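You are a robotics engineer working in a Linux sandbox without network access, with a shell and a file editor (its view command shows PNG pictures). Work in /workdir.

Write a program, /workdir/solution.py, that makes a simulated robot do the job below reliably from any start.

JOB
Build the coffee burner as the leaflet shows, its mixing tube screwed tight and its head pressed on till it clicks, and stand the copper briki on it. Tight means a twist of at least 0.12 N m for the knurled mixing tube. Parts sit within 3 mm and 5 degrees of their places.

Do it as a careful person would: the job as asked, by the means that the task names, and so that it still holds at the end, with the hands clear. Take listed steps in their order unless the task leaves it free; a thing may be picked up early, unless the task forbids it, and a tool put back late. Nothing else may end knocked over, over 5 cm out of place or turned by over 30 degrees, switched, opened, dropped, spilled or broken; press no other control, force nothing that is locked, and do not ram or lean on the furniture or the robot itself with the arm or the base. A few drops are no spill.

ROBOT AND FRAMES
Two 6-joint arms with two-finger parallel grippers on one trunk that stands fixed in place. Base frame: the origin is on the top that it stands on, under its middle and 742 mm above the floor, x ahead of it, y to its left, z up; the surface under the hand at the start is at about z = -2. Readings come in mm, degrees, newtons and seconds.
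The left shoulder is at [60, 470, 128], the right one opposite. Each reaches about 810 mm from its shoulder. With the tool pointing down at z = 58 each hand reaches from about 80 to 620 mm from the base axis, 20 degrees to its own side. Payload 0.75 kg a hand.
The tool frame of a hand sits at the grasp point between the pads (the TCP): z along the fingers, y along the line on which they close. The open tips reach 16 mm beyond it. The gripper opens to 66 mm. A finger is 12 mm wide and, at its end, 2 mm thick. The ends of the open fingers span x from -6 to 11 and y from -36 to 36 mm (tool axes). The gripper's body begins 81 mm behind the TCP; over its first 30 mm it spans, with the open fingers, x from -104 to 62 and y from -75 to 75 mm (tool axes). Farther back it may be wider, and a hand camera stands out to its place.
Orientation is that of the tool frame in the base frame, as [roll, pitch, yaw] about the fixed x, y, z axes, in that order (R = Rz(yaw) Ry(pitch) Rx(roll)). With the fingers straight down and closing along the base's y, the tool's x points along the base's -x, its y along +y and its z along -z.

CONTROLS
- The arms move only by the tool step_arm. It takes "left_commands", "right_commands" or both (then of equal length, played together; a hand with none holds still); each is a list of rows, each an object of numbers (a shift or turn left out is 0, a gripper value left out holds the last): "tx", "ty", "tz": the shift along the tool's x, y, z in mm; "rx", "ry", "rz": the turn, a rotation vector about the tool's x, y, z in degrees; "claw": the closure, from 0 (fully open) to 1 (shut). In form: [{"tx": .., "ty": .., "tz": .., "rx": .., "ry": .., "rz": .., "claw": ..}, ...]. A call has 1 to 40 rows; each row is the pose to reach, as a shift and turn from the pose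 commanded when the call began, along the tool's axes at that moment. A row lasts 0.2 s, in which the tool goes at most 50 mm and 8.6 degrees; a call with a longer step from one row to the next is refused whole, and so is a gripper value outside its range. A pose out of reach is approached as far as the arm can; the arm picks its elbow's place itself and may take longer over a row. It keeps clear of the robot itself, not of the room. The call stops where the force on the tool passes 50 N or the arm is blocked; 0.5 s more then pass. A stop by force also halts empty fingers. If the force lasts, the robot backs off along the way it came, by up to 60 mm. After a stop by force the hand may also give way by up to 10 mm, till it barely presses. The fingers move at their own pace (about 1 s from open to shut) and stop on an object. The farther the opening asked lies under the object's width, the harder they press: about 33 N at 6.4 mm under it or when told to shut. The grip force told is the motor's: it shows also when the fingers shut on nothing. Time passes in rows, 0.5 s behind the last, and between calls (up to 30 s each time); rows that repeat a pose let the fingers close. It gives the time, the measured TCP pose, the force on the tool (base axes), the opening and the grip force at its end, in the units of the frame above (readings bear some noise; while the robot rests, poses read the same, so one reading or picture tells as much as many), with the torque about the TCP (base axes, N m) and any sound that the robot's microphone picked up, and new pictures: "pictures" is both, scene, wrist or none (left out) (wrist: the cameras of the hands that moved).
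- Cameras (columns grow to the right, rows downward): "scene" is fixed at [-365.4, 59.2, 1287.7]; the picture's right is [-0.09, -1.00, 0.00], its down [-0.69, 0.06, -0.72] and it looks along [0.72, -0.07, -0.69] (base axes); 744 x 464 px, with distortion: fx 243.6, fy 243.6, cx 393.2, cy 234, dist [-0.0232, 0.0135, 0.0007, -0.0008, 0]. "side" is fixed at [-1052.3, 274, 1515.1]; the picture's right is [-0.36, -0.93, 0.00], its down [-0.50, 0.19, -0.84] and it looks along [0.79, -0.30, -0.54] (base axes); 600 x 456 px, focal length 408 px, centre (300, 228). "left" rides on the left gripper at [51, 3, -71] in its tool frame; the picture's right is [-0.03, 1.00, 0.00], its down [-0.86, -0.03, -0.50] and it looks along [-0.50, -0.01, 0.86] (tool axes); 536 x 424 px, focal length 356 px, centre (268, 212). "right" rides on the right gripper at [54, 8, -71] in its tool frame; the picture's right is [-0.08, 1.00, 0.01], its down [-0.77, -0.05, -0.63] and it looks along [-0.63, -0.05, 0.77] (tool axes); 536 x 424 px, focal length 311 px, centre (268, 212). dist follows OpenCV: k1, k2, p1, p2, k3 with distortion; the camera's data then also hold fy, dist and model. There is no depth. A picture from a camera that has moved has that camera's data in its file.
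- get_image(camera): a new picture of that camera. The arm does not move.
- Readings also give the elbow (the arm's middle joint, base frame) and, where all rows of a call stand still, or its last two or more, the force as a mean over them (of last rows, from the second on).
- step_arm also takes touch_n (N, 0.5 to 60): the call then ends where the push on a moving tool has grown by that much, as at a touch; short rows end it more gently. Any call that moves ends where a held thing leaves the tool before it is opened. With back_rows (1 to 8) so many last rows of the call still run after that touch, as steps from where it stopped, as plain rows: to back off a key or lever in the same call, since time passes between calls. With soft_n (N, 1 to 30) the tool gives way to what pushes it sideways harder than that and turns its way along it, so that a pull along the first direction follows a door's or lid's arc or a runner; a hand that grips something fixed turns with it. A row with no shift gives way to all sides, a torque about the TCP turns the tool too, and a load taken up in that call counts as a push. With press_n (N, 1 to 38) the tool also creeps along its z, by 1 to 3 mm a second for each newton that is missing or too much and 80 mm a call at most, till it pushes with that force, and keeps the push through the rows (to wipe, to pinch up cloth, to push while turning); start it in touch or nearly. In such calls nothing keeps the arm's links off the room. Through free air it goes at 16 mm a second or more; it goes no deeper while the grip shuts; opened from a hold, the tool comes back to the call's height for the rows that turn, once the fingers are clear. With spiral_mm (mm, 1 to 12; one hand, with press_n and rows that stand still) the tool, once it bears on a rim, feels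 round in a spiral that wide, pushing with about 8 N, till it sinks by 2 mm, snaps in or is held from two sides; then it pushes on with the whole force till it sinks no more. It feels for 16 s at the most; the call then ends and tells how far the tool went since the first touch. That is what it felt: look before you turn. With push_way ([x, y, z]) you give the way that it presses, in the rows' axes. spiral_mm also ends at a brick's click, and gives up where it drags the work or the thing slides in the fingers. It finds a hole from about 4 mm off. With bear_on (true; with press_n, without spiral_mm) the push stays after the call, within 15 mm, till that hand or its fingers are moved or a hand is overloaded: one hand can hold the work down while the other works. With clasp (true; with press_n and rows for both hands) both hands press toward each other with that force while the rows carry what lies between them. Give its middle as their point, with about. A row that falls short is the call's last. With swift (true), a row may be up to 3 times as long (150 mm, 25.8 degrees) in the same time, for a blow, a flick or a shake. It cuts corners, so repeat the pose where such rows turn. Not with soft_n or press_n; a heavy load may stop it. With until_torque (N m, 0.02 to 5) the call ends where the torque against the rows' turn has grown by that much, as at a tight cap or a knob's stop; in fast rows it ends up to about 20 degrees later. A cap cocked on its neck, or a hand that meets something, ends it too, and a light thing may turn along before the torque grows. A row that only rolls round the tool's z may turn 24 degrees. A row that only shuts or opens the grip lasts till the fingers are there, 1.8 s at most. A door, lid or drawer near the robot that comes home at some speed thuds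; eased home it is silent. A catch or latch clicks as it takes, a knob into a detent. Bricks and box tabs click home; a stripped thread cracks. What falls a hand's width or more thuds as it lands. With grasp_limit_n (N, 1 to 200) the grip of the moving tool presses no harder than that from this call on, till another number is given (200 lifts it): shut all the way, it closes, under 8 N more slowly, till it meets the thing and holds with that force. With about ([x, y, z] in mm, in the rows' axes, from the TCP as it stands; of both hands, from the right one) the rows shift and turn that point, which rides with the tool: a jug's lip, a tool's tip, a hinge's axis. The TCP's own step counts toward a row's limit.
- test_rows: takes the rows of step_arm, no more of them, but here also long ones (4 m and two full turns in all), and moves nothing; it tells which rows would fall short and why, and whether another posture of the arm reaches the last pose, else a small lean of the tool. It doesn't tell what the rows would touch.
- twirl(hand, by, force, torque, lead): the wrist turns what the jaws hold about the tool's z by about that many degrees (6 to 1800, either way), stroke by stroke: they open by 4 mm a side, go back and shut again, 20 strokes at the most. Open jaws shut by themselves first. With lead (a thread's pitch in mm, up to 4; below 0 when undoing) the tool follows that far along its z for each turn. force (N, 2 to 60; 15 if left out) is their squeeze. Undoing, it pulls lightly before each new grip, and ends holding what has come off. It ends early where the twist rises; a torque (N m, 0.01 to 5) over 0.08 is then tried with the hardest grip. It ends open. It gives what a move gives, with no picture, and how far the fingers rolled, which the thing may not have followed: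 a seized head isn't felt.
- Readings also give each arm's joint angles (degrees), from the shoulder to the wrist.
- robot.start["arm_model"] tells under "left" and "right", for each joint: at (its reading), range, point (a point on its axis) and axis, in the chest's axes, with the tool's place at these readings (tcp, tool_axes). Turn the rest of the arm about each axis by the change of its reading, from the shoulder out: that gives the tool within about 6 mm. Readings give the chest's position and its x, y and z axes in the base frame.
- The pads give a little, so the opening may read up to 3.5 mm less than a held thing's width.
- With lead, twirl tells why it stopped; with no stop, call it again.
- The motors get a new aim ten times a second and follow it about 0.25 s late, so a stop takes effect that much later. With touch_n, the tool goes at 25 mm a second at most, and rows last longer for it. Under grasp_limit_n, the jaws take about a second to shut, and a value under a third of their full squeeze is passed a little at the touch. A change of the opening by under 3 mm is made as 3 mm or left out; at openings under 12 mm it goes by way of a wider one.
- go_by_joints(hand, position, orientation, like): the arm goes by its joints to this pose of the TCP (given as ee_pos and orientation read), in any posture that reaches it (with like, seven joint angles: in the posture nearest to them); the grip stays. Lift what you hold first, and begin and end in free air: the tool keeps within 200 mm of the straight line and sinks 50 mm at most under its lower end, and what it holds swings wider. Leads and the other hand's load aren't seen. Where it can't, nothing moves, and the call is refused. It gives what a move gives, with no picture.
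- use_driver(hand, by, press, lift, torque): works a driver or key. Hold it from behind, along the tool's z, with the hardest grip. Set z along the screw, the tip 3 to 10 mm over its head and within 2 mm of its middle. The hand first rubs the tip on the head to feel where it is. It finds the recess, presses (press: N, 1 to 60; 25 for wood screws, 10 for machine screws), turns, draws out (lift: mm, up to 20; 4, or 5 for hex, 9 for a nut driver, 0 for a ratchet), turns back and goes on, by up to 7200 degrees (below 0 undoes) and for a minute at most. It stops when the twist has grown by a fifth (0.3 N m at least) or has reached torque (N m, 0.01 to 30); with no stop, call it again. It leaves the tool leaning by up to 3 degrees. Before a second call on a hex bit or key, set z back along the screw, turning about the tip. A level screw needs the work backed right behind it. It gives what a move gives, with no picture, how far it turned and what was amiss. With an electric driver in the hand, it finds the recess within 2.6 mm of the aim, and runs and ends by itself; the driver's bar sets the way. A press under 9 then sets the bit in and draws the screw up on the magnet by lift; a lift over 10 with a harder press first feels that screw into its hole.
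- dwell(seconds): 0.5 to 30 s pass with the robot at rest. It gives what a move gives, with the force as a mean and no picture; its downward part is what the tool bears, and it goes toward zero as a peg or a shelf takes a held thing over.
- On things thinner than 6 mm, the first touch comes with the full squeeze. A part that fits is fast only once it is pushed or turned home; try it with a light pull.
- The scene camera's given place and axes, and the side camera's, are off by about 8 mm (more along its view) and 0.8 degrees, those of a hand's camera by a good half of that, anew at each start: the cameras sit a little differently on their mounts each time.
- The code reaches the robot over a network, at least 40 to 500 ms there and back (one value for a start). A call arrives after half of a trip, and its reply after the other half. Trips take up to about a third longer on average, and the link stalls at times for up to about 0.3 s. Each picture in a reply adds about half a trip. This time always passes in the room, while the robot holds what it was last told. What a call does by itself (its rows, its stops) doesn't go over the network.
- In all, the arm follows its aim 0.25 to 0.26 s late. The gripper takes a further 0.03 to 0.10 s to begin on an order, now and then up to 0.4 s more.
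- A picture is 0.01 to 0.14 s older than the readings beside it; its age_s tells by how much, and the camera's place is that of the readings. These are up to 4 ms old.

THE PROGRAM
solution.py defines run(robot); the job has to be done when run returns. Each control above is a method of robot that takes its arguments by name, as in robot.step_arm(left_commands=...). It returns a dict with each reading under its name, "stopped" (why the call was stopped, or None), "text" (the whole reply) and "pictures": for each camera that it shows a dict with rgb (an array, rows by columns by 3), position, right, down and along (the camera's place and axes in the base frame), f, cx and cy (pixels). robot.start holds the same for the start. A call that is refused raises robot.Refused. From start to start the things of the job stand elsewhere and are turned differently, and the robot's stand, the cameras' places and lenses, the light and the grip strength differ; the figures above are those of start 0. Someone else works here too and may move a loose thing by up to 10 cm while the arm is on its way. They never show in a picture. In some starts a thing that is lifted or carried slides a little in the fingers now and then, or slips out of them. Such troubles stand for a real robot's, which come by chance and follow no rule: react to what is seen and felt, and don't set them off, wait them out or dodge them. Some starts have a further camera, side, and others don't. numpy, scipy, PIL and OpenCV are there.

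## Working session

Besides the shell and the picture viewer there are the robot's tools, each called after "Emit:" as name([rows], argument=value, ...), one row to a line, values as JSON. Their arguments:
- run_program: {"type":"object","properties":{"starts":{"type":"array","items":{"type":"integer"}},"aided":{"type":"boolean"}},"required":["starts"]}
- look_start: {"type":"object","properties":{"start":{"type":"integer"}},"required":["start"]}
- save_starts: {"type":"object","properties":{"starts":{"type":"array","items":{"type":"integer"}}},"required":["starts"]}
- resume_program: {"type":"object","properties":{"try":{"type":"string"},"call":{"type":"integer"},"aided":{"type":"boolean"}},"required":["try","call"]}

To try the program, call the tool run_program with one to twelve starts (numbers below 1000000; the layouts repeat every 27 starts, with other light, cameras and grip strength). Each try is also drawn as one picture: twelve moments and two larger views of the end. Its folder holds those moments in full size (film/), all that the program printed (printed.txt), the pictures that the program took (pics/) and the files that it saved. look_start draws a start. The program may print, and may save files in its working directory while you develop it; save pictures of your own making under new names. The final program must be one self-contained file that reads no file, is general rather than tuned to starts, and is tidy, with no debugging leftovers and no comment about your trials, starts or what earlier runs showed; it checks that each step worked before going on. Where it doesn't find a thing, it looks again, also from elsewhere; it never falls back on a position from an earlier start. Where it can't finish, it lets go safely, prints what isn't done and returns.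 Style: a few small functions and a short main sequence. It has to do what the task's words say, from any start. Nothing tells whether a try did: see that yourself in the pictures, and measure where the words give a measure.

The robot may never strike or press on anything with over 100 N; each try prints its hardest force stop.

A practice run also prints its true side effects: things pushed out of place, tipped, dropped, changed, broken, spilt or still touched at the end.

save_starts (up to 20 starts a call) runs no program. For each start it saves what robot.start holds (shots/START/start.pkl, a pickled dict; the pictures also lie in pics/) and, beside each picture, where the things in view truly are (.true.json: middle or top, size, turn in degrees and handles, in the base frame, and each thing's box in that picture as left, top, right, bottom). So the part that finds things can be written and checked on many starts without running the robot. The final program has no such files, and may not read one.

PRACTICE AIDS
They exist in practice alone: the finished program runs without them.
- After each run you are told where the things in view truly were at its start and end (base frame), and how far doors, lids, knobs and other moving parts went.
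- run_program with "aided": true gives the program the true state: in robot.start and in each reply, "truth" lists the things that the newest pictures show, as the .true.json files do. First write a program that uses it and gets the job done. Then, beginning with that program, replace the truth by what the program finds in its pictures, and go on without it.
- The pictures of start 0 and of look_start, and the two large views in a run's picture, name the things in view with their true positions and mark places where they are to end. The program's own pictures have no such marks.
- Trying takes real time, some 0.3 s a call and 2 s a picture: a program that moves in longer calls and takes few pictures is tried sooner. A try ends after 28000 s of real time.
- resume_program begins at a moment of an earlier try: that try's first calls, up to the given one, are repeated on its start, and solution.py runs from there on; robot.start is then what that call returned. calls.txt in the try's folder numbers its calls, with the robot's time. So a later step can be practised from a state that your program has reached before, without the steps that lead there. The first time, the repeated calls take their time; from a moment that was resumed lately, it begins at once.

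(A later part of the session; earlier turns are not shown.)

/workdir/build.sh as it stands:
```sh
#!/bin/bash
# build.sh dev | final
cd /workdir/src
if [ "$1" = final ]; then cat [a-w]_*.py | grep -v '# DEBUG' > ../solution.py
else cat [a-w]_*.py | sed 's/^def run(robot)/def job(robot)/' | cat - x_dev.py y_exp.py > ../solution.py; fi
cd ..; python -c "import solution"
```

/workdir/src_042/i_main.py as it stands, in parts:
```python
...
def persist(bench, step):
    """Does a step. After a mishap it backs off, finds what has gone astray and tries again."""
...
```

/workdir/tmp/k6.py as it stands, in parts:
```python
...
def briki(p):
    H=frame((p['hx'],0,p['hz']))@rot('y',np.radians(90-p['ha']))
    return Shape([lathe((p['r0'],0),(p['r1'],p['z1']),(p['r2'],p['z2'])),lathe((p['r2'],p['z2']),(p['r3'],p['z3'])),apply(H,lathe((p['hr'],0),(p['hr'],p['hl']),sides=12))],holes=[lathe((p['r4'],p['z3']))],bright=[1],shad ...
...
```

```bash
cd /workdir && cat src/x_dev.py; cat dev/end.py; cat dev/o.sh; ls runs | tail -20
```

```text
# ---------------------------------------------------------------- dev harness
import pickle, os, time, traceback
_print, _out = print, []
def print(*a):
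    _out.append(' '.join(map(str, a)))
    if str(a[0]).startswith(('Mishap', 'Not done', 'The burner', 'Traceback', 'calls')) or not BENCH or not isinstance(BENCH[0].arms[0].robot, Rec): _print(*a)
np.set_printoptions(precision=2, suppress=True, linewidth=200)


class Rec:
    def __init__(s, robot):
        s.robot, s.start, s.Refused, s.log, s.n, s.fits = robot, robot.start, robot.Refused, [], 0, []
        s.keep('start', {}, robot.start)

    def keep(s, name, kw, r):
        c = {k: v for k, v in r.items() if k != 'pictures'}
        c['pictures'] = {k: dict(p, rgb=cv2.imencode('.png', np.ascontiguousarray(p['rgb']))[1]) for k, p in r.get('pictures', {}).items()}
        s.log.append(dict(name=name, kw=kw, r=c, n=s.n))
        s.last = r

    def __getattr__(s, name):
        if name.startswith('__'): raise AttributeError(name)
        def call(**kw):
            if BENCH: STATES[s.n] = pickle.dumps(state(BENCH[0]))
            r = getattr(s.robot, name)(**kw)
            s.n += 1
            s.keep(name, kw, r)
            for l in r['text'].split('\n'):
                if l.startswith(('sound', 'heard')): print('   #%d' % s.n, l)
            return r
        return call


def state(bench):
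    things = [bench.body, bench.tube, bench.head, bench.cap, bench.briki, bench.rack, *bench.rests, bench.leaflet]
    return dict(size=bench.size, table=bench.table, things=[{k: v for k, v in t.__dict__.items() if k != 'shape'} for t in things],
                arms=[{k: (things.index(v) if k == 'held' and v else v) for k, v in a.__dict__.items() if k != 'robot'} for a in bench.arms])


def restore(robot, st):
    robot.start = dict(robot.start, pictures={h: dict(right=[1, 0, 0], down=[0, 1, 0], along=[0, 0, 1], position=[0, 0, 0]) for h in SIDE})
    bench = Bench(robot)
    bench.size, bench.table, bench.shapes = st['size'], st['table'], make_shapes(st['size'])
    things = [bench.body, bench.tube, bench.head, bench.cap, bench.briki, bench.rack, *bench.rests, bench.leaflet]
    for t, d in zip(things, st['things']):
        t.__dict__.update(d); t.shape = bench.shapes.get(t.kind, t.shape)
    for a, d in zip(bench.arms, st['arms']):
        a.__dict__.update(d); a.held = None if d['held'] is None else things[d['held']]
    return bench


def mark(bench, name):
    R = bench.arms[0].robot
    print(f'== #{R.n} {name}')


BENCH, STATES = [], {}
_init = Bench.__init__
def init(self, robot):
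    _init(self, robot); BENCH[:] = [self]
Bench.__init__ = init
_match = Bench.match
def match(self, pic, thing, guess, cov):
    r = _match(self, pic, thing, guess, cov)
    R = self.arms[0].robot
    R.fits.append(dict(n=pic.n, kind=thing.kind, cam=pic.pose, guess=guess, cov=cov, pose=r[0], score=r[2], size=self.size, opening=pic.opening, eye=pic.arm.eye,
                       others=[(t.kind, t.pose) for t in self.others(thing)]))
    return r
Bench.match = match
_picture = Arm.picture
def picture(self, *a):
    p = _picture(self, *a); p.n = self.robot.n
    return p
Arm.picture = picture


def mishap(bench, attempt):
    R = bench.arms[0].robot
    print('   !! #%d' % R.n, [l for l in R.last['text'].split('\n') if not l.startswith(('left_', 'right_', 'chest', 'time', 'head pan'))], [a.opening for a in bench.arms])
    R.mishaps = R.__dict__.get('mishaps', 0) + 1
    if R.mishaps > MAX_MISHAPS: raise RuntimeError('too many mishaps')


def report(bench, pics):
    R = bench.arms[0].robot
    tr = {}
    for e in R.log[pics[0].n - R.n - 1:]:
        for t in e['r'].get('truth', []): tr[t['name']] = t
    print('   truth', {k: (t['centre'], t['yaw'], t['tilt']) for k, t in tr.items()})


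def from_truth(bench, kinds=None, since=0):
    R = bench.arms[0].robot
    tr = {}
    for e in R.log[since:]:
        for t in e['r'].get('truth', []): tr[t['name']] = t
    s = bench.size
    for name, thing in (('burner body', bench.body), ('knurled mixing tube', bench.tube), ('burner head', bench.head), ('flame cap', bench.cap), ('copper briki', bench.briki), ('pot rest rack', bench.rack), ('leaflet', bench.leaflet)):
        if name not in tr or (kinds and thing.kind not in kinds): continue
        t = tr[name]
        T = frame((*t['centre'][:2], bench.table)) @ rot('z', np.radians(t['yaw']))
        if thing.kind == 'tube' and t['tilt'] > 45: T = T @ frame((-20 * s, 0, 11 * s)) @ rot('y', np.pi / 2)
        if thing.kind == 'briki': T = T @ frame((-40 * s, 0, 0))
        if thing.kind == 'leaflet': T = T @ rot('z', np.pi / 2) @ frame((-t['size'][1] / 2, 0, 0))
        thing.pose = T
        if thing.kind == 'rack':
            for k, r in enumerate(bench.rests): r.pose = T @ frame(s * np.array([0, 36 * (k - 1.5), 5]))


_rows = Arm.rows
def rows(self, aims, claw=None):
    """practice only: lets a carried thing fall, to exercise the recovery"""
    t = self.held
    if t and INJECT.get(t.kind, 0) > t.__dict__.setdefault('drops', np.random.default_rng(int(abs(t.pose[0, 3]) * 1e6)).random()) and claw is None:
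        rng = BENCH[0].__dict__.setdefault('r2', np.random.default_rng(int(abs(BENCH[0].size) * 1e9)))
        far = t.__dict__.setdefault('far', rng.uniform(22, 42) if rng.random() < 0.45 else rng.uniform(50, 190))
        d = [apart(forward(self.hand, a + self.offset + sag(self.q)) @ self.hold, t.taken_from) for a in aims]
        if max(d) > far:
            k = int(np.argmax(np.array(d) > far)); t.drops = t.__dict__.get('drops', 0) + 1; del t.far
            kick = inverse(self.hand, forward(self.hand, aims[k]) @ frame((rng.choice([-8, 8]), 0, 0), (0, rng.uniform(-0.12, 0.12), 0)))
            _rows(self, list(aims[:k + 1]) + [kick]); self.held = None
            _rows(self, [kick] * 2, 1 - self.gap / OPEN); r = _rows(self, [kick] * 3, 1)
            print('   #%d INJECTED' % self.robot.n, t.kind, round(far))
            t.lost = True
            raise Trouble('practice drop')
    return _rows(self, aims, claw)
Arm.rows = rows


def run(robot):
    R = Rec(robot)
    t0 = time.process_time()
    try:
        if RESUME:
            R.n, st = pickle.load(open(RESUME, 'rb')) if isinstance(RESUME, str) else (RESUME[1], pickle.loads(pickle.load(open(f'/workdir/runs/{RESUME[0]}/states.pkl', 'rb'))[RESUME[1]]))
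            experiment(restore(R, st))
        else:
            job(R)
    except Exception:
        print('Traceback', traceback.format_exc()[-500:])
    finally:
        print('calls', R.n, 'cpu', round(time.process_time() - t0))
        open('out.txt', 'w').write('\n'.join(_out))
        STATES[R.n] = pickle.dumps(state(BENCH[0])); pickle.dump(STATES, open('states.pkl', 'wb'))
        pickle.dump(R.log, open('log.pkl', 'wb')); pickle.dump(R.fits, open('fits.pkl', 'wb'))


"""end.py glob: end state against truth (aided runs)"""
import sys,glob,pickle,numpy as np
for r in sorted(sum([glob.glob(f'/workdir/runs/{g}') for g in sys.argv[1:]],[])):
    L=pickle.load(open(r+'/log.pkl','rb')); tr={}
    for e in L:
        for t in e['r'].get('truth',[]): tr[t['name']]=t
    st=pickle.load(open(r+'/states.pkl','rb')); s=pickle.loads(st[max(st)]); 
    b,k=tr['burner body'],tr['copper briki']; a=np.radians(k['yaw']); d=np.array([np.cos(a),np.sin(a)]); n=np.array([-d[1],d[0]])
    off=np.array(k['centre'][:2])-b['centre'][:2]
    seat=s['things'][4]['seat']
    print(r[-3:],'size',round(s['size'],3),b['size'],k['size'],'along',round(off@d-(k['size'][0]-k['size'][1])/2,1),round(off@d/s['size'],1),'across',round(off@n,1),'yaw',k['yaw']-b['yaw'],'tilt',k['tilt'],'believed',None if seat is None else seat[:3,3].round(1),{x:k[x] for x in k if x not in('name','centre','yaw','tilt','size','box')})
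#!/bin/bash
# o.sh 033_217 FROM-PATTERN [TO-PATTERN]
r=${1/_/_start}
grep -v -e ' land ' -e 'truth' -e 'sunk 0' -e ' tint' -e 'search rest 0.[0-3]' -e 'joints allow.*\]"\] \[' /workdir/runs/$r/out.txt | cut -c1-170 | sed -n "/$2/,/${3:-XXXX}/p"
041_start252
041_start253
041_start254
041_start255
041_start256
041_start257
042_start258
042_start259
042_start260
042_start261
042_start262
042_start263
042_start264
042_start265
043_start266
043_start267
043_start268
043_start269
043_start270
043_start271
```

```bash
cd /workdir && cat > src/y_exp.py <<'E'
RESUME = ('043_start271', 670)
MAX_MISHAPS = 6
INJECT = {}
def experiment(bench):
    bench.briki.lost = False
    persist(bench, stand_briki)
    persist(bench, withdraw)
E
./build.sh; dev/o.sh 043_271 'INJECTED briki' | head -50; cat src/f_find.py
```

```text
   #632 INJECTED briki 134
Mishap: practice drop
   search briki 0.13 [ 128.67 -262.96  143.29] [0. 0. 1.]
   search briki 0.04 [ 162.71 -275.24   -3.69] [ 0. -0.  1.]
   search briki 0.78 [ 208.22 -180.14   22.54] [-0.21 -0.98 -0.03]
== #670 briki cost inf left lean 0 w 49.8 to [136.77  -7.7  147.09]
== #670 drag briki right [18.73  0.02 26.97] [-38.27 -92.39   0.  ]
   #674 look briki 0.65 [-2.11  0.61  0.52] [ 0.04 -0.15 -0.34] 1
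   #680 down [ 0.24  0.94 -0.67  0.05  0.21 -0.17]
Mishap: no grasp suited the briki as it was
   search briki 0.75 [ 201.56 -174.76   23.05] [-0.21 -0.98 -0.03]
== #729 briki cost inf left lean 0 w 49.8 to [136.77  -7.7  147.09]
== #729 drag briki right [ -5.02 -10.07   5.19] [ 15.31 -36.96   0.  ]
   #733 look briki 0.54 [ 0.71 -0.08  0.74] [-0.79  0.76  0.16] 1.0
   #738 down [-0.17  0.16 -0.22  0.22 -0.04 -0.31]
Mishap: no grasp suited the briki as it was
   search briki 0.73 [ 218.39 -207.48   23.79] [-0.2  -0.98 -0.05]
== #782 briki cost inf left lean 0 w 49.8 to [136.77  -7.7  147.09]
== #782 drag briki right [18.74  0.02 26.9 ] [15.31 36.96  0.  ]
   #784 look briki 0.77 [-1.83 -0.02 -0.57] [ 0.92 -0.66 -0.84] 1
   #791 down [-0.37 -0.03  0.   -0.24  0.19  0.14]
Mishap: no grasp suited the briki as it was
   search briki 0.8 [ 233.22 -170.95   23.22] [-0.21 -0.98 -0.03]
== #835 briki cost inf left lean 0 w 49.8 to [136.77  -7.7  147.09]
== #835 drag briki right [14.06 12.41 18.86] [ -0. -40.   0.]
   #838 look briki 0.69 [ 0.56  0.61 -0.22] [-0.61  0.63  0.04] 0.99
   #845 down [-0.75  1.02 -0.5  -0.14 -0.34 -0.02]
Mishap: no grasp suited the briki as it was
   search briki 0.79 [ 233.07 -171.64   23.  ] [-0.21 -0.98 -0.04]
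== #888 briki cost inf left lean 0 w 49.8 to [136.77  -7.7  147.09]
== #888 drag briki right [ 2.23  9.77 54.  ] [-38.27 -92.39   0.  ]
   #890 look briki 0.81 [0.01 0.56 0.25] [ 0.12 -0.51 -0.18] 1
   #895 down [ 0.82  0.16 -0.3   0.17  0.23 -0.28]
Mishap: no grasp suited the briki as it was
   search briki 0.76 [ 232.13 -174.68   23.24] [-0.2  -0.98 -0.03]
== #939 briki cost inf left lean 0 w 49.8 to [136.77  -7.7  147.09]
== #939 drag briki right [11.11 -8.17  2.25] [15.31 36.96  0.  ]
   #943 look briki 0.79 [-0.05  0.44 -0.19] [ 0.7  -0.17 -0.41] 1
   #948 down [ 0.09 -1.07  0.28  0.24 -0.04 -0.03]
Mishap: no grasp suited the briki as it was
   search briki 0.78 [ 246.61 -138.13   23.05] [-0.21 -0.98 -0.02]
== #991 briki cost inf left lean 0 w 49.8 to [136.77  -7.7  147.09]
== #991 drag briki right [11.08 -8.16  2.29] [-15.31 -36.96   0.  ]
   #995 look briki 0.58 [ 1.65  1.35 -0.59] [-0.25  0.78  0.33] 0.99
   #1002 down [ 0.24 -0.56 -0.98  0.19  0.34 -0.1 ]
Mishap: no grasp suited the briki as it was
   search briki 0.75 [ 247.37 -140.13   22.46] [-0.22 -0.98 -0.04]
== #1046 briki cost inf left lean 0 w 49.8 to [136.77  -7.7  147.09]
== #1046 drag briki right [ -5.05 -10.06   5.15] [-26.79 -64.67   0.  ]
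   #1048 look briki 0.72 [-0.69  0.52  0.48] [-0.02 -0.43 -0.49] 1
# ---------------------------------------------------------------- finding things

Looks = namedtuple('Looks', 'tint girth levels ways good sure')
WHITE, DARK, BRASS, COPPER = (-1, 0, 2), (-1, 0, 0.3), (0.5, 0.4, -1), (1, -0.5, -0.5)
ON_SIDE = [turn @ rot('y', np.pi / 2) @ up(-20) for turn in turns(16)]
ON_FACE = [turn @ rot('x', s * np.pi / 2) @ up(-40) for turn in turns(24) for s in (1, -1)]
ON_HANDLE = [turn @ rot('x', s * 1.6) @ rot('z', s * -0.21) @ up(-30) for turn in turns(16) for s in (1, -1)]
# For each kind: the weights of red, green and blue that set it off from the table, the widest patch of that tint
# (pixels) and the heights at which to seek it, the ways in which it may rest on the table, and the shares of its
# outline that make a good match and a sure one.
LOOKS = {'body': Looks(WHITE, 401, [91], turns(16), 0.45, 0.54),
         'leaflet': Looks(WHITE, 601, [5], [rot('z', angle) for angle in np.linspace(-0.9, 0.9, 37)], 0, 0),
         'briki': Looks(COPPER, 201, [10, 35, 50], turns(16) + ON_HANDLE, 0.45, 0.57),
         'cap': Looks(DARK, 71, [10], turns(1), 0.55, 0.72),
         'head': Looks(WHITE, 71, [14], turns(1), 0.42, 0.56),
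         'rack': Looks(DARK, 41, [30, 48, 66], turns(36), 0.45, 0.57),
         'tube': Looks(BRASS, 61, [11], ON_SIDE, 0.42, 0.58),
         'rest': Looks(DARK, 31, [2], ON_FACE, 0.55, 0.75)}
GRID = box(range(-140, 560, 4), range(-560, 560, 4), [0]).reshape(-1, 280, 3)
LOOKOUTS = [(10, 160, 320), (45, 160, 320), (80, 160, 320), (112, 160, 320),
            (106, 270, 290), (82, 340, 280), (62, 340, 280), (40, 270, 300)]


def survey(bench, arm):
    """Pictures of the arm's half of the table from high above it, each time from somewhat other places."""
    pics = []
    if not arm.held:
        arm.set_opening(OPEN)
    for lookout in LOOKOUTS:
        bench.travel(arm, overhead(arm.hand, *lookout) + bench.rng.uniform(-1, 1, 6) * (0.08, 0, 0, 0, 0, 0.3))
        pics.append(arm.picture())
    return pics


def table_tone(pics):
    """The colour that fills most of the space between the arms."""
    tones = []
    for pic in pics:
        pixels = pic.project(apply(inv(pic.pose), box(range(0, 350, 20), range(-340, 340, 20), [0])))
        tones.append(sample(pic.colour, pixels)[sample(pic.free, pixels, cv2.INTER_NEAREST) > 0])
    return np.median(np.vstack(tones), 0)


def resting(thing, way):
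    return up(-apply(way, thing.shape.corners)[:, 2].min()) @ way


def tint_field(bench, pics, thing, *unmasked):
    """A function that tells how much the thing's tint stands out at points in space, on average over the pictures."""
    looks, layers = LOOKS[thing.kind], []
    for pic in pics:
        scene = bench.scene(pic.arm, pic.pose, thing, *unmasked)
        free = pic.without([apply(T, piece) for shape, T in scene for piece in shape.pieces])
        tint = ((pic.colour - pic.arm.table_tone) @ np.float32(looks.tint)).clip(0)
        layers.append((pic, inv(pic.pose), free, cv2.morphologyEx(tint, cv2.MORPH_TOPHAT, np.ones([looks.girth] * 2))))

    def field(points):
        total, count = 0, 0.3
        for pic, back, free, tint in layers:
            seen = apply(back, points)
            pixels = pic.project(seen)
            weight = sample(free, pixels, cv2.INTER_NEAREST) * (400 / norm(seen, axis=2)) ** 2
            total, count = total + weight * sample(tint, pixels), count + weight
        return total / count

    return field


def likelihood(thing, points):
    """A part is sought first near where it was last known to be, or else between the arms; the leaflet, ahead."""
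    if thing.kind == 'leaflet':
        return points[..., 0] > 100
    if thing.pose is None:
        return 1 / (1 + (points[..., 1] / 500) ** 6)
    return 0.2 + 0.8 / (1 + (norm((points - thing.pose[:3, 3])[..., :2], axis=-1) / 220) ** 4)


def table_poses(bench, pics, thing):
    """For the three spots on the table where the thing's sections stand out most: its poses, the likeliest first."""
    shape, looks, field = thing.shape, LOOKS[thing.kind], tint_field(bench, pics, thing)
    ways = [resting(thing, way) for way in looks.ways]
    ring = 12 + 0.15 * (shape.high - shape.low)[:2].min()
    reach = int(norm(apply(ways[0], shape.corners)[:, :2], axis=1).max() + ring) // 4 * 4
    steps, scores = range(-reach, reach + 1, 4), np.zeros((len(ways), *GRID.shape[:2]))
    for height in bench.size * np.array(looks.levels):
        tint = field(GRID + (bench.table + height) * UP)
        for way, score in zip(ways, scores):
            points = apply(inv(way), box(steps, steps, [height]))
            gap = np.where(points[:, 0] < 80, shape.gaps(points).min(1), np.inf).reshape(len(steps), -1)
            inside, around = gap < 2, (gap > 4) & (gap < ring)
            score += cv2.filter2D(tint, -1, inside / max(1, inside.sum()) - around / around.sum(), borderType=cv2.BORDER_CONSTANT)
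    scores *= likelihood(thing, GRID)
    for _ in range(3):
        near = norm(GRID - GRID.reshape(-1, 3)[scores.max(0).argmax()], axis=2) < 20
        spots, best = GRID[near][scores[:, near].argmax(1)], scores[:, near].max(1)
        print('      tint', round(best.max() / len(looks.levels), 1))  # DEBUG
        yield [frame(spots[k] + bench.table * UP) @ ways[k] for k in np.argsort(-best)]
        scores[:, cv2.dilate(near.astype(np.uint8), np.ones((7, 7))) > 0] = -np.inf


def odd_poses(bench, pics, thing, under):
    """The same for a thing that lies on or leans against another: poses of any tilt, jostled till they fit."""
    field, rng, inner, outer = tint_field(bench, pics, thing, under), bench.rng, thing.shape.inner, thing.shape.outer
    cloud = np.vstack([inner, outer]) - inner.mean(0)
    space = np.vstack([GRID + (bench.table + height) * UP for height in range(2, 70, 8)])
    weight = likelihood(thing, space)
    if under is bench.body:
        space, weight = space + 93 * bench.size * UP, norm((space - under.pose[:3, 3])[..., :2], axis=2) < 60
    scores = cv2.blur(field(space), (5, 5)) * weight
    for _ in range(3):
        spot = space.reshape(-1, 3)[scores.argmax()]
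        poses, best = np.c_[np.tile(spot, (150, 1)), rng.normal(0, 2, (150, 3))], np.zeros(150)
        for step in np.geomspace(10, 0.4, 200):
            new = poses + rng.normal(0, step, poses.shape) * np.repeat([1, 0.05], 3)
            points = cloud @ Rotation.from_rotvec(-new[:, 3:]).as_matrix() + new[:, None, :3]
            inside, outside = np.split(field(points), [len(inner)], axis=1)
            fits = (inside * (points[:, :len(inner), 2] > bench.table - 2)).mean(1) - outside.mean(1) / 4
            poses[fits > best], best = new[fits > best], np.maximum(fits, best)
        print('      odd tint', round(scores.max(), 1), round(best.max(), 1))  # DEBUG
        yield [frame(p[:3], p[3:]) @ frame(-inner.mean(0)) for p in poses[np.argsort(-best)[:32:4]]]
        scores[norm(space - spot, axis=2) < 60] = 0


def sight(bench, pic, camera, thing, pose):
    """The share of a thing's outline that this picture would show with the camera at another pose."""
    T = inv(camera) @ pose
    seen = outline(thing.shape, pic, T, bench.scene(pic.arm, camera, thing))[0]
    return len(seen) / len(thing.shape.edges(inv(T)[:3, 3])[0])


def darkness(pic, thing, pose):
    """For a black part, how well it stands out darkly from its surroundings at this pose (0 to 1)."""
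    pixels = pic.project(apply(inv(pic.pose) @ pose, thing.shape.inner))
    around = pixels + 20 * np.array([turn[:2, 0] for turn in turns(len(pixels))])
    inside, outside = [((sample(pic.colour, p) - pic.arm.table_tone) @ DARK > 25).mean() for p in (pixels, around)]
    return min(1, inside + 0.25, 1.8 - 1.3 * outside) if thing.kind in ('rest', 'cap') else 1


def plausibility(bench, thing, pose):
    """Lower for a pot rest at a pose inside something else or far from where it was, as dark edges may mimic one."""
    gaps = bench.gaps(apply(pose, thing.shape.inner), thing)
    return (gaps > -3).mean() * likelihood(thing, pose[:3, 3]) ** 0.4 if thing.kind == 'rest' else 1


def best_match(bench, pics, thing, poses, doubt):
    """Fits these poses at one spot to the pictures that show it best. Gives the best mean score and its pose."""
    shares = np.array([np.mean([sight(bench, pic, pic.pose, thing, pose) for pose in poses[::5]]) for pic in pics])
    order = np.argsort(-shares ** 2 / [apart(pic.pose, poses[0]) for pic in pics])
    pics = [pics[k] for k in order if shares[k] > 0.5 * shares.max()]
    if shares.max() < 0.2:
        return 0, poses[0]

    def rate(pose, count):
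        middle = frame(apply(pose, thing.shape.pieces[0].mean(0)))
        cov = spread(pose, (doubt, doubt, doubt / 3, doubt / 500, doubt / 500, 0.13), middle)
        fits = [bench.match(pic, thing, pose, cov) for pic in pics[:count]]
        best = max(fits, key=lambda f: f[2])[0]
        level = frame((*best[:2, 3], pose[2, 3]), unframe(best @ inv(pose))[3:] * UP) @ frame(-pose[:3, 3]) @ pose
        scores = [score * darkness(pic, thing, T) for pic, (T, _, score) in zip(pics, fits)]
        return np.mean(scores) * plausibility(bench, thing, level), level

    finalists = sorted((rate(pose, 2) for pose in poses), key=lambda r: -r[0])[:5]
    return max((rate(pose, 5) for _, pose in finalists), key=lambda r: r[0])


def search(bench, pics, thing, places=(), doubt=5):
    """Finds a thing at one of these places, or else anywhere: the first clear match, or the best fair one."""
    looks, best = LOOKS[thing.kind], (0, None)
    fallen = thing.taken_from is not None or thing.kind == 'rest'
    odd = [odd_poses(bench, pics, thing, under) for under in (bench.rack, bench.body) if fallen]
    for poses in chain([[pose] for pose in places if pose is not None], table_poses(bench, pics, thing), *odd):
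        found = best_match(bench, pics, thing, poses, doubt)
        print('   search', thing.kind, round(found[0], 2), found[1][:3, 3], found[1][2, :3])  # DEBUG
        best = max(best, found, key=lambda match: match[0])
        if best[0] > looks.sure:
            break
    if best[0] < looks.good - 0.08:
        raise Trouble(f'the {thing.kind} is not found')
    thing.lost = False
    bench.set_pose(thing, best[1])


def find_knob(bench, pics):
    """Turns the body's pose by quarter turns till its dark knob is on the side where the pictures show it."""
    def contrast(pic, pose):
        across = bench.size * box((67, 71), (-10, 0, 10), [81.5])
        pixels = pic.project(apply(inv(pic.pose) @ pose @ rot('z', -np.pi / 4), across))
        left, knob, right = sample(pic.colour, pixels).reshape(2, 3, 3).mean((0, 2))
        return max(0, min(left, right) - knob) * sample(pic.free, pixels, cv2.INTER_NEAREST).all()

    poses = [bench.body.pose @ turn for turn in turns(4)]
    print('   knob', [round(sum(contrast(pic, pose) for pic in pics)) for pose in poses])  # DEBUG
    bench.set_pose(bench.body, max(poses, key=lambda pose: sum(contrast(pic, pose) for pic in pics)))


def look(bench, pic, thing, sigmas, axes=None):
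    """Updates a thing's pose from a picture or, if that does not show it well, from others taken nearby."""
    arm, middle, failed = pic.arm, apply(thing.pose, thing.shape.pieces[0].mean(0)), []
    enough, face = (0.35, UP / 110) if thing is bench.body else (0.8, thing.pose[:3, 1] / 60)

    def merit(q):
        camera = forward(arm.hand, q) @ arm.eye
        face_on = abs((camera[:3, 3] - middle) @ face) if thing.kind in ('body', 'rest') else 1
        novelty = min([1] + [apart(camera, other) / 100 for other in failed])
        return min(1, face_on, sight(bench, pic, camera, thing, thing.pose) / enough) * novelty

    while len(failed) < 3:
        if failed or merit(arm.q) < 0.6:
            postures = bench.viewpoints(arm, middle, (150, 220), 0.25)
            bench.travel(arm, max(postures or [arm.q], key=lambda q: merit(q) - 0.12 * unlike(q, arm.q)))
            pic = arm.picture()
        pose, _, score = bench.match(pic, thing, thing.pose, spread(thing.pose, sigmas, axes))
        print(f'   #{pic.n} look', thing.kind, round(score, 2), pose[:3, 3] - thing.pose[:3, 3], np.degrees(unframe(pose @ inv(thing.pose))[3:]), round(merit(arm.q), 2))  # DEBUG
        if score > LOOKS[thing.kind].good:
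            bench.set_pose(thing, pose)
            return pic
        failed.append(pic.pose)
    thing.lost = True
    raise Trouble(f'the {thing.kind} is not seen where it should be')


def look_for_neck(bench, pic):
    """Turns the tube's pose end for end if that fits the picture clearly better."""
    tube = bench.tube
    poses = tube.pose, tube.pose @ up(34 * bench.size) @ rot('x', np.pi)
    (as_thought, _), (turned, pose) = [best_match(bench, [pic], tube, [pose], 3) for pose in poses]
    print('   neck', round(as_thought, 2), round(turned, 2))  # DEBUG
    if turned > as_thought + 0.08:
        tube.pose = pose


def look_in_hand(bench, pic):
    """Sees how the held thing has settled between the fingers."""
    thing = pic.arm.held
    covs = [spread(thing.pose, (1.5, 0.4, slide, 0.008, turn, 0.03), pic.arm.pose @ up(8))
            for slide, turn in ((1.5, 0.025), (6, 0.06))]
    settled, slid = [bench.match(pic, thing, thing.pose, cov) for cov in covs]
    pose, _, score = slid if slid[2] > settled[2] + 0.075 else settled
    print(f'   #{pic.n} in hand', thing.kind, round(score, 2), pose[:3, 3] - thing.pose[:3, 3], np.degrees(unframe(pose @ inv(thing.pose))[3:]))  # DEBUG
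    if score > 0.25:
        bench.set_pose(thing, pose)


def look_at_body(bench, pic, turn=0.04):
    return look(bench, pic, bench.body, (4, 4, 1, 0.003, 0.003, turn), bench.body.pose @ up(100))


def look_from_above(bench, arm):
    """Looks at the body from as nearly straight above as the arm can."""
    top = apply(bench.body.pose, 95 * UP)
    postures = bench.viewpoints(arm, top, (240, 300)) or [arm.q]
    bench.travel(arm, min(postures, key=lambda q: norm((forward(arm.hand, q) @ arm.eye)[:2, 3] - top[:2])))
    return look_at_body(bench, arm.picture(), 0.15)


def find_rack(bench, pics):
    """Finds the rack together with the pot rests that stand in it."""
    rack, racked = bench.rack, [rest for rest in bench.rests if rest.slot is not None]
    pieces = rack.shape.pieces + [piece + rest.slot for rest in racked for piece in rest.shape.pieces]
    whole = Thing('rack', Shape(pieces, step=3), rack.pose)
    for rest in racked:
        rest.pose = None
    try:
        search(bench, pics, whole, [rack.pose])
    except Trouble:
        if rack.pose is None:
            raise
    rack.pose, rack.lost = whole.pose, False
    for rest in racked:
        rest.pose = rack.pose @ frame(rest.slot)


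def find_leaflet(bench, pics):
    bench.leaflet.pose = next(table_poses(bench, pics, bench.leaflet))[0]


def find_lost(bench):
    """Searches the table for all that is not known to be in its place."""
    bench.rack.lost |= any(rest.lost for rest in bench.rests) and any(rest.slot is not None for rest in bench.rests)
    missing = [thing for thing in bench.kit if thing.lost]
    if not missing:
        return
    pics = bench.overview or [pic for arm in bench.arms for pic in survey(bench, arm)]
    bench.overview = []
    find_leaflet(bench, pics)
    try:
        for thing in missing:
            if thing is bench.rack:
                find_rack(bench, pics)
            else:
                search(bench, pics, thing, [thing.pose, thing.taken_from, *[T for T, _ in sockets_for(bench, thing)]])
            if thing is bench.body:
                find_knob(bench, pics)
    except Trouble:
        for thing in missing:  # the one that is not found may have been taken for another
            thing.lost = True
        raise
    report(bench, pics)  # DEBUG


def get_bearings(bench):
    """Looks over the table, finds the body and calibrates the cameras and the arms."""
    pics = []
    for arm in bench.arms:
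        own = survey(bench, arm)
        calibrate_eye(arm, own)
        arm.table_tone = table_tone(own)
        pics += own
    search(bench, pics, bench.body, doubt=18)
    find_leaflet(bench, pics)
    find_knob(bench, pics + calibrate(bench))
    for rest, y in zip(bench.rests, (-54, -18, 18, 54)):
        rest.slot = bench.size * np.array([0, y, 5])
    for thing in bench.kit:
        thing.lost = thing.pose is None and thing.slot is None
    bench.overview = pics
```

Emit:
resume_program(try="043_start271", call=670, aided=true)

```text
start 271: the program ran to its end; ended at 1147 s after 71 calls; force stops 0; side effects: none; picture: runs/044_start271/film.png
truly, at the start (base frame, mm): burner body middle [143.0, -5.0, 50.0], turned 97.0 degrees; flame cap middle [316.0, 202.0, 2.0], turned -67.0 degrees; pot rest middle [79.0, -108.0, 33.0], turned -107.0 degrees; pot rest middle [112.0, -118.0, 33.0], turned -107.0 degrees; pot rest middle [145.0, -127.0, 33.0], turned -107.0 degrees; pot rest middle [178.0, -137.0, 33.0], turned -107.0 degrees; copper briki middle [198.0, -298.0, 38.0], turned -31.0 degrees; knurled mixing tube middle [228.0, 125.0, 7.0], turned 69.0 degrees; burner head middle [2.0, 144.0, 3.0], turned 170.0 degrees; cappuccino cup middle [473.0, 552.0, 29.0], turned -58.0 degrees; ouzo glass middle [609.0, -427.0, 52.0], turned -19.0 degrees
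truly, at the end (base frame, mm): burner body middle [144.0, -8.0, 50.0], turned 96.0 degrees; flame cap middle [144.0, -8.0, 130.0], turned -71.0 degrees; pot rest middle [141.0, 24.0, 116.0], turned 96.0 degrees; pot rest middle [149.0, -40.0, 116.0], turned -84.0 degrees; pot rest middle [177.0, -5.0, 116.0], turned 6.0 degrees; pot rest middle [112.0, -12.0, 116.0], turned -174.0 degrees; copper briki middle [140.0, 31.0, 190.0], turned 96.0 degrees; knurled mixing tube middle [144.0, -8.0, 103.0], turned 68.0 degrees; burner head middle [144.0, -8.0, 122.0], turned -154.0 degrees; cappuccino cup middle [473.0, 552.0, 29.0], turned -58.0 degrees
calls 741 cpu 20
```

View /workdir/runs/044_start271/film.png

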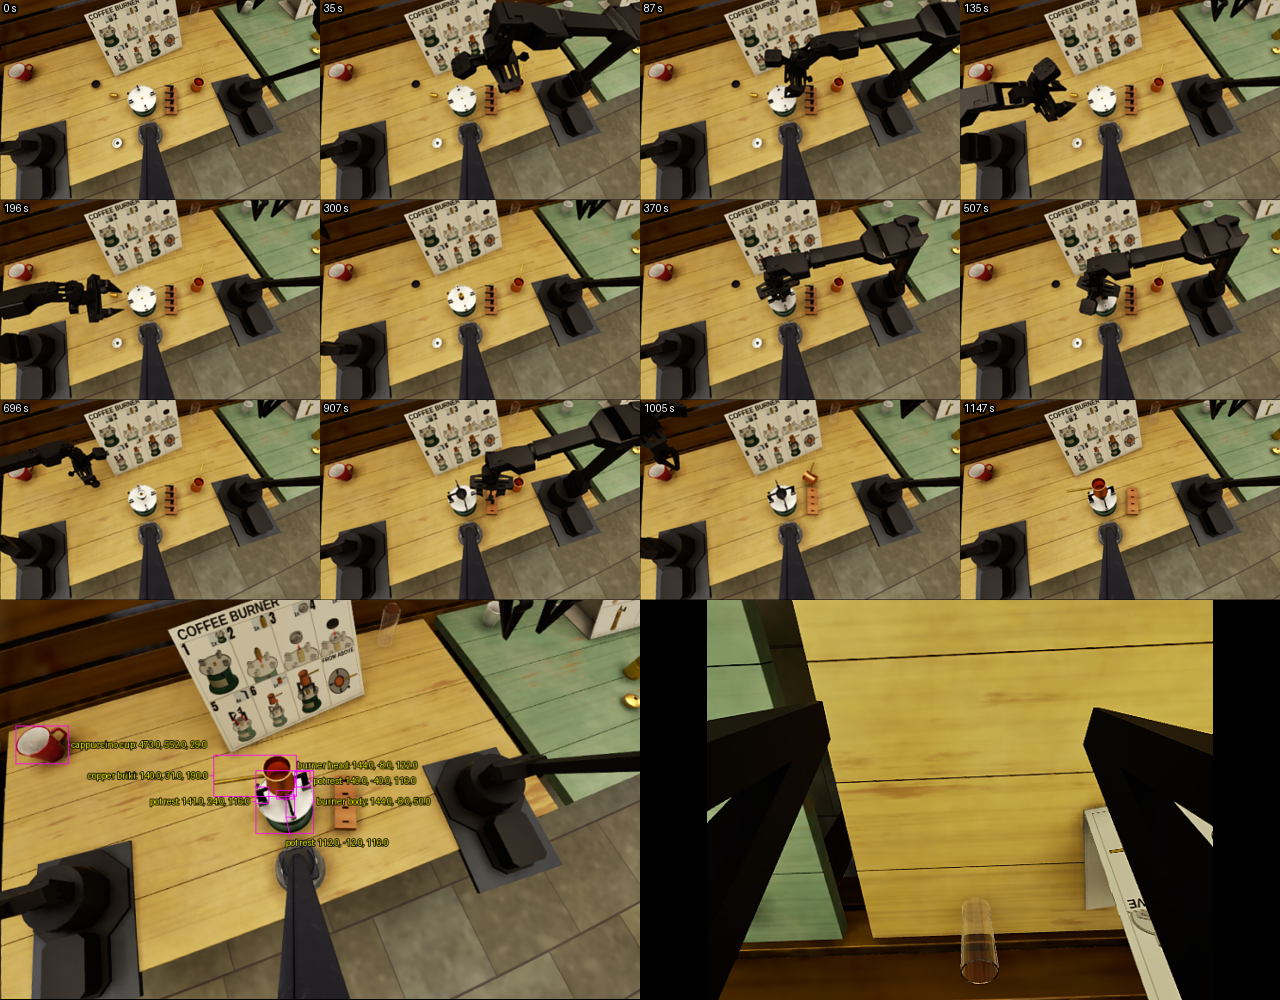

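```bash
cd /workdir && dev/o.sh 044_271 '==' | head -50; dev/o.sh 043_270 'INJECTED rest' | head -70
```

```text
== #670 briki cost 8.2 right lean 49 w 50.8 to [136.77  -7.7  147.09]
   #673 look briki 0.79 [-1.96  0.17  0.25] [-0.11  0.58 -0.29] 1
   #681 down [-0.03 -1.09 -0.46  0.41  0.08 -0.07]
   #682 grip 49.3 -1.5
   #686 in hand briki 0.8 [ 0.09 -0.06 -2.53] [0.04 0.41 0.05]
   #688 look body 0.48 [ 1.48 -2.06 -0.22] [0.   0.02 1.12] 0.62
   #688 in hand briki 0.78 [-0.05  0.09 -3.4 ] [0.13 0.19 0.19]
   #693 over [-0.29 -0.46  3.16] [-0.12  0.76  0.21]
   #702 look body 0.93 [-1.43  2.29  0.5 ] [-0.01 -0.03 -1.06] 1
   #702 look briki 0.69 [ 1.78 -1.72  0.51] [ 0.11 -0.02  2.52] 0.98
   seat briki [-1.89 -1.59  0.51 -0.02 -0.11  2.52]
== #702 briki nudge 0.5 right
   #706 look briki 0.85 [-0.42 -1.01 -0.35] [-0.42 -0.12  0.29] 0.85
   #712 down [ 0.01  0.05  0.44 -0.21 -0.03 -0.19]
   #713 grip 50.0 0.2
   #729 over [ 0.01 -0.14  3.12] [ 0.05  0.32 -0.02]
   #739 look body 0.96 [-0.06  0.    0.39] [ 0.01 -0.03 -0.22] 1
   #739 look briki 0.8 [0.84 0.72 0.41] [-0.1   0.    0.05] 0.77
   seat briki [ 0.63 -0.91  0.4   0.01  0.1   0.05]
calls 741 cpu 20
   #548 INJECTED rest 106
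Mishap: practice drop
   search rack 0.74 [ 263.61 -430.27   -3.72] [0. 0. 1.]
   search rest 0.9 [ 315.68 -339.84   -1.71] [ 0. -1.  0.]
== #586 rest cost 4.1 right lean 25 w 4.0 to [117.   -93.51  86.67]
   #591 look rest 0.97 [ 7.25 -0.07 -0.98] [ 0.01  0.08 -0.01] 1
   #595 down [ 0.26  0.09 -0.98 -0.06 -0.07 -0.05]
   #596 grip 3.2 -0.8
   #599 INJECTED rest 33
Mishap: practice drop
   search rest 0.65 [ 257.58 -481.6    35.05] [-0.01 -0.    1.  ]
   search rest 0.74 [ 260.38 -482.29    0.34] [-0. -0.  1.]
   search rest 0.74 [ 208.96 -463.98   38.18] [ 0.92  0.33 -0.2 ]
   search rest 0.56 [ 243.54 -327.95   30.62] [ 0.53  0.82 -0.24]
   search rest 0.56 [ 230.26 -425.24   57.09] [ 0.82  0.35 -0.45]
== #636 rest cost 6.0 right lean 12 w 42.8 to [117.   -93.51  86.67]
   #640 look rest 0.6 [ 5.45 14.82 -0.57] [-0.12  0.07  2.84] 1
== #640 rest cost 5.2 right lean 12 w 42.8 to [117.   -93.51  86.67]
   #643 look rest 0.52 [-4.22  5.2  -0.04] [-0.05 -0.01  0.92] 1
   #645 look rest 0.38 [-5.49  9.01 -1.42] [-0.09 -0.05 -3.74] 0.93
   #647 look rest 0.6 [13.3  -2.94 -0.14] [ 0.03  0.07 -0.51] 0.99
== #647 rest cost 3.8 right lean 12 w 42.8 to [117.   -93.51  86.67]
   #650 look rest 0.46 [4.45 6.95 0.14] [ 0.16 -0.22  1.05] 1
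   #652 look rest 0.39 [ 9.4   8.06 -0.92] [-0.09  0.12  1.69] 0.96
   #654 look rest 0.12 [-6.29 -7.96  5.35] [0.1  0.07 2.55] 1
Mishap: the rest is not seen where it should be
   !! #654 ['taken'] [66.0, 53.0]
   search rest 0.41 [ 270.33 -484.59   -0.38] [-0. -0.  1.]
   search rest 0.69 [ 256.23 -480.87    0.34] [-0. -0.  1.]
   search rest 0.57 [ 244.81 -414.35   -1.71] [ 0. -1.  0.]
   search rest 0.42 [ 284.61 -490.39   -1.71] [0. 1. 0.]
   search rest 0.7 [ 204.68 -468.97   33.18] [-0.97  0.21 -0.13]
   search rest 0.75 [ 280.6  -488.29   21.99] [-0.98 -0.12  0.14]
   search rest 0.62 [ 241.77 -323.27   29.08] [ 0.45  0.87 -0.18]
== #692 rest cost 25.0 right lean 110 w 14.1 to [128.28  71.72  -1.71]
   #695 look rest 0.8 [-0.75  0.52 -2.5 ] [ 0.    0.1  -0.48] 1
   #701 down [-0.14  0.48 -1.09  0.07 -0.01  0.3 ]
   #704 grip 12.8 -1.3
Mishap: the rest slipped out of the fingers
   !! #707 ["right joints allow a turn about the tool's z of: [50.0, -290.0]", 'stopped in row 15 (right hand): the held thing left the tool; the commanded pose is now th
   search rest 0.89 [145.72  84.65   2.99] [ 0. -1.  0.]
== #748 rest cost 19.4 left lean 49 w 14.1 to [117.   -93.51  86.67]
   #753 look rest 0.95 [-5.23  5.37 -2.47] [-0.02 -0.01 -0.31] 0.79
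   #758 down [-0.25 -0.6  -0.43  0.22 -0.01 -0.22]
   #761 grip 12.8 -1.3
   #765 in hand rest 0.88 [-0.33 -1.19 -0.55] [-1.64  0.71  0.37]
   #765 look body 0.71 [ 1.15 -0.65  0.56] [-0.03 -0.02  0.13] 0.92
   #768 over [-0.35 -0.27 25.58] [-0.24  0.    0.06]
   sunk 1.5
   sunk 2.5
   #784 look body 0.77 [ 0.63 -8.34  0.18] [-0.04 -0.02 -0.84] 1
   #784 look rest 0.79 [-0.11 -1.19  0.42] [ 1.4  -0.34  0.2 ] 0.66
   seat rest [-0.04  1.2   0.42 -1.43  0.17  0.2 ]
== #784 rest cost 3.1 right lean 0 w 4.0 to [ 218.79 -114.04   87.26]
   #791 look rest 0.62 [ 0.4   1.34 -0.11] [ 0.21  0.24 -1.25] 0.97
   #796 down [-0.35 -0.06  0.59 -0.02  0.22  0.15]
   #797 grip 2.8 -1.2
   #801 in hand rest 0.75 [-0.18 -0.2   0.11] [-0.11  0.04 -0.46]
   #801 look body 0.76 [-0.93  0.19 -0.5 ] [-0.1   0.1   0.06] 1
   #819 over [ 0.56 -0.1  25.68] [-0.36 -0.28  0.04]
   #830 look body 0.78 [ 1.23  0.02 -0.23] [-0.01  0.06  0.32] 1
   #832 look rest 0.67 [-0.8  -0.69  0.16] [-0.1  -1.9  -0.42] 1
   seat rest [-0.72 -0.78  0.16  0.12 -1.9  -0.42]
== #832 rest cost inf left lean 0 w 42.8 to [ 119.29 -101.72   86.76]
== #832 drag rest right [-16.85  -0.7   64.93] [ -0. -70.   0.]
   #837 look rest 0.63 [-1.39 -0.47 -0.33] [-1.2   0.25 -0.35] 1
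   #842 down [-0.06 -0.28 -0.59  0.12  0.04 -0.13]
Mishap: there is nothing under the right hand
   search rest 0.71 [ 279.47 -488.77   21.66] [-0.98 -0.1   0.14]
   search rest 0.71 [ 260.86 -483.08    0.34] [-0. -0.  1.]
```

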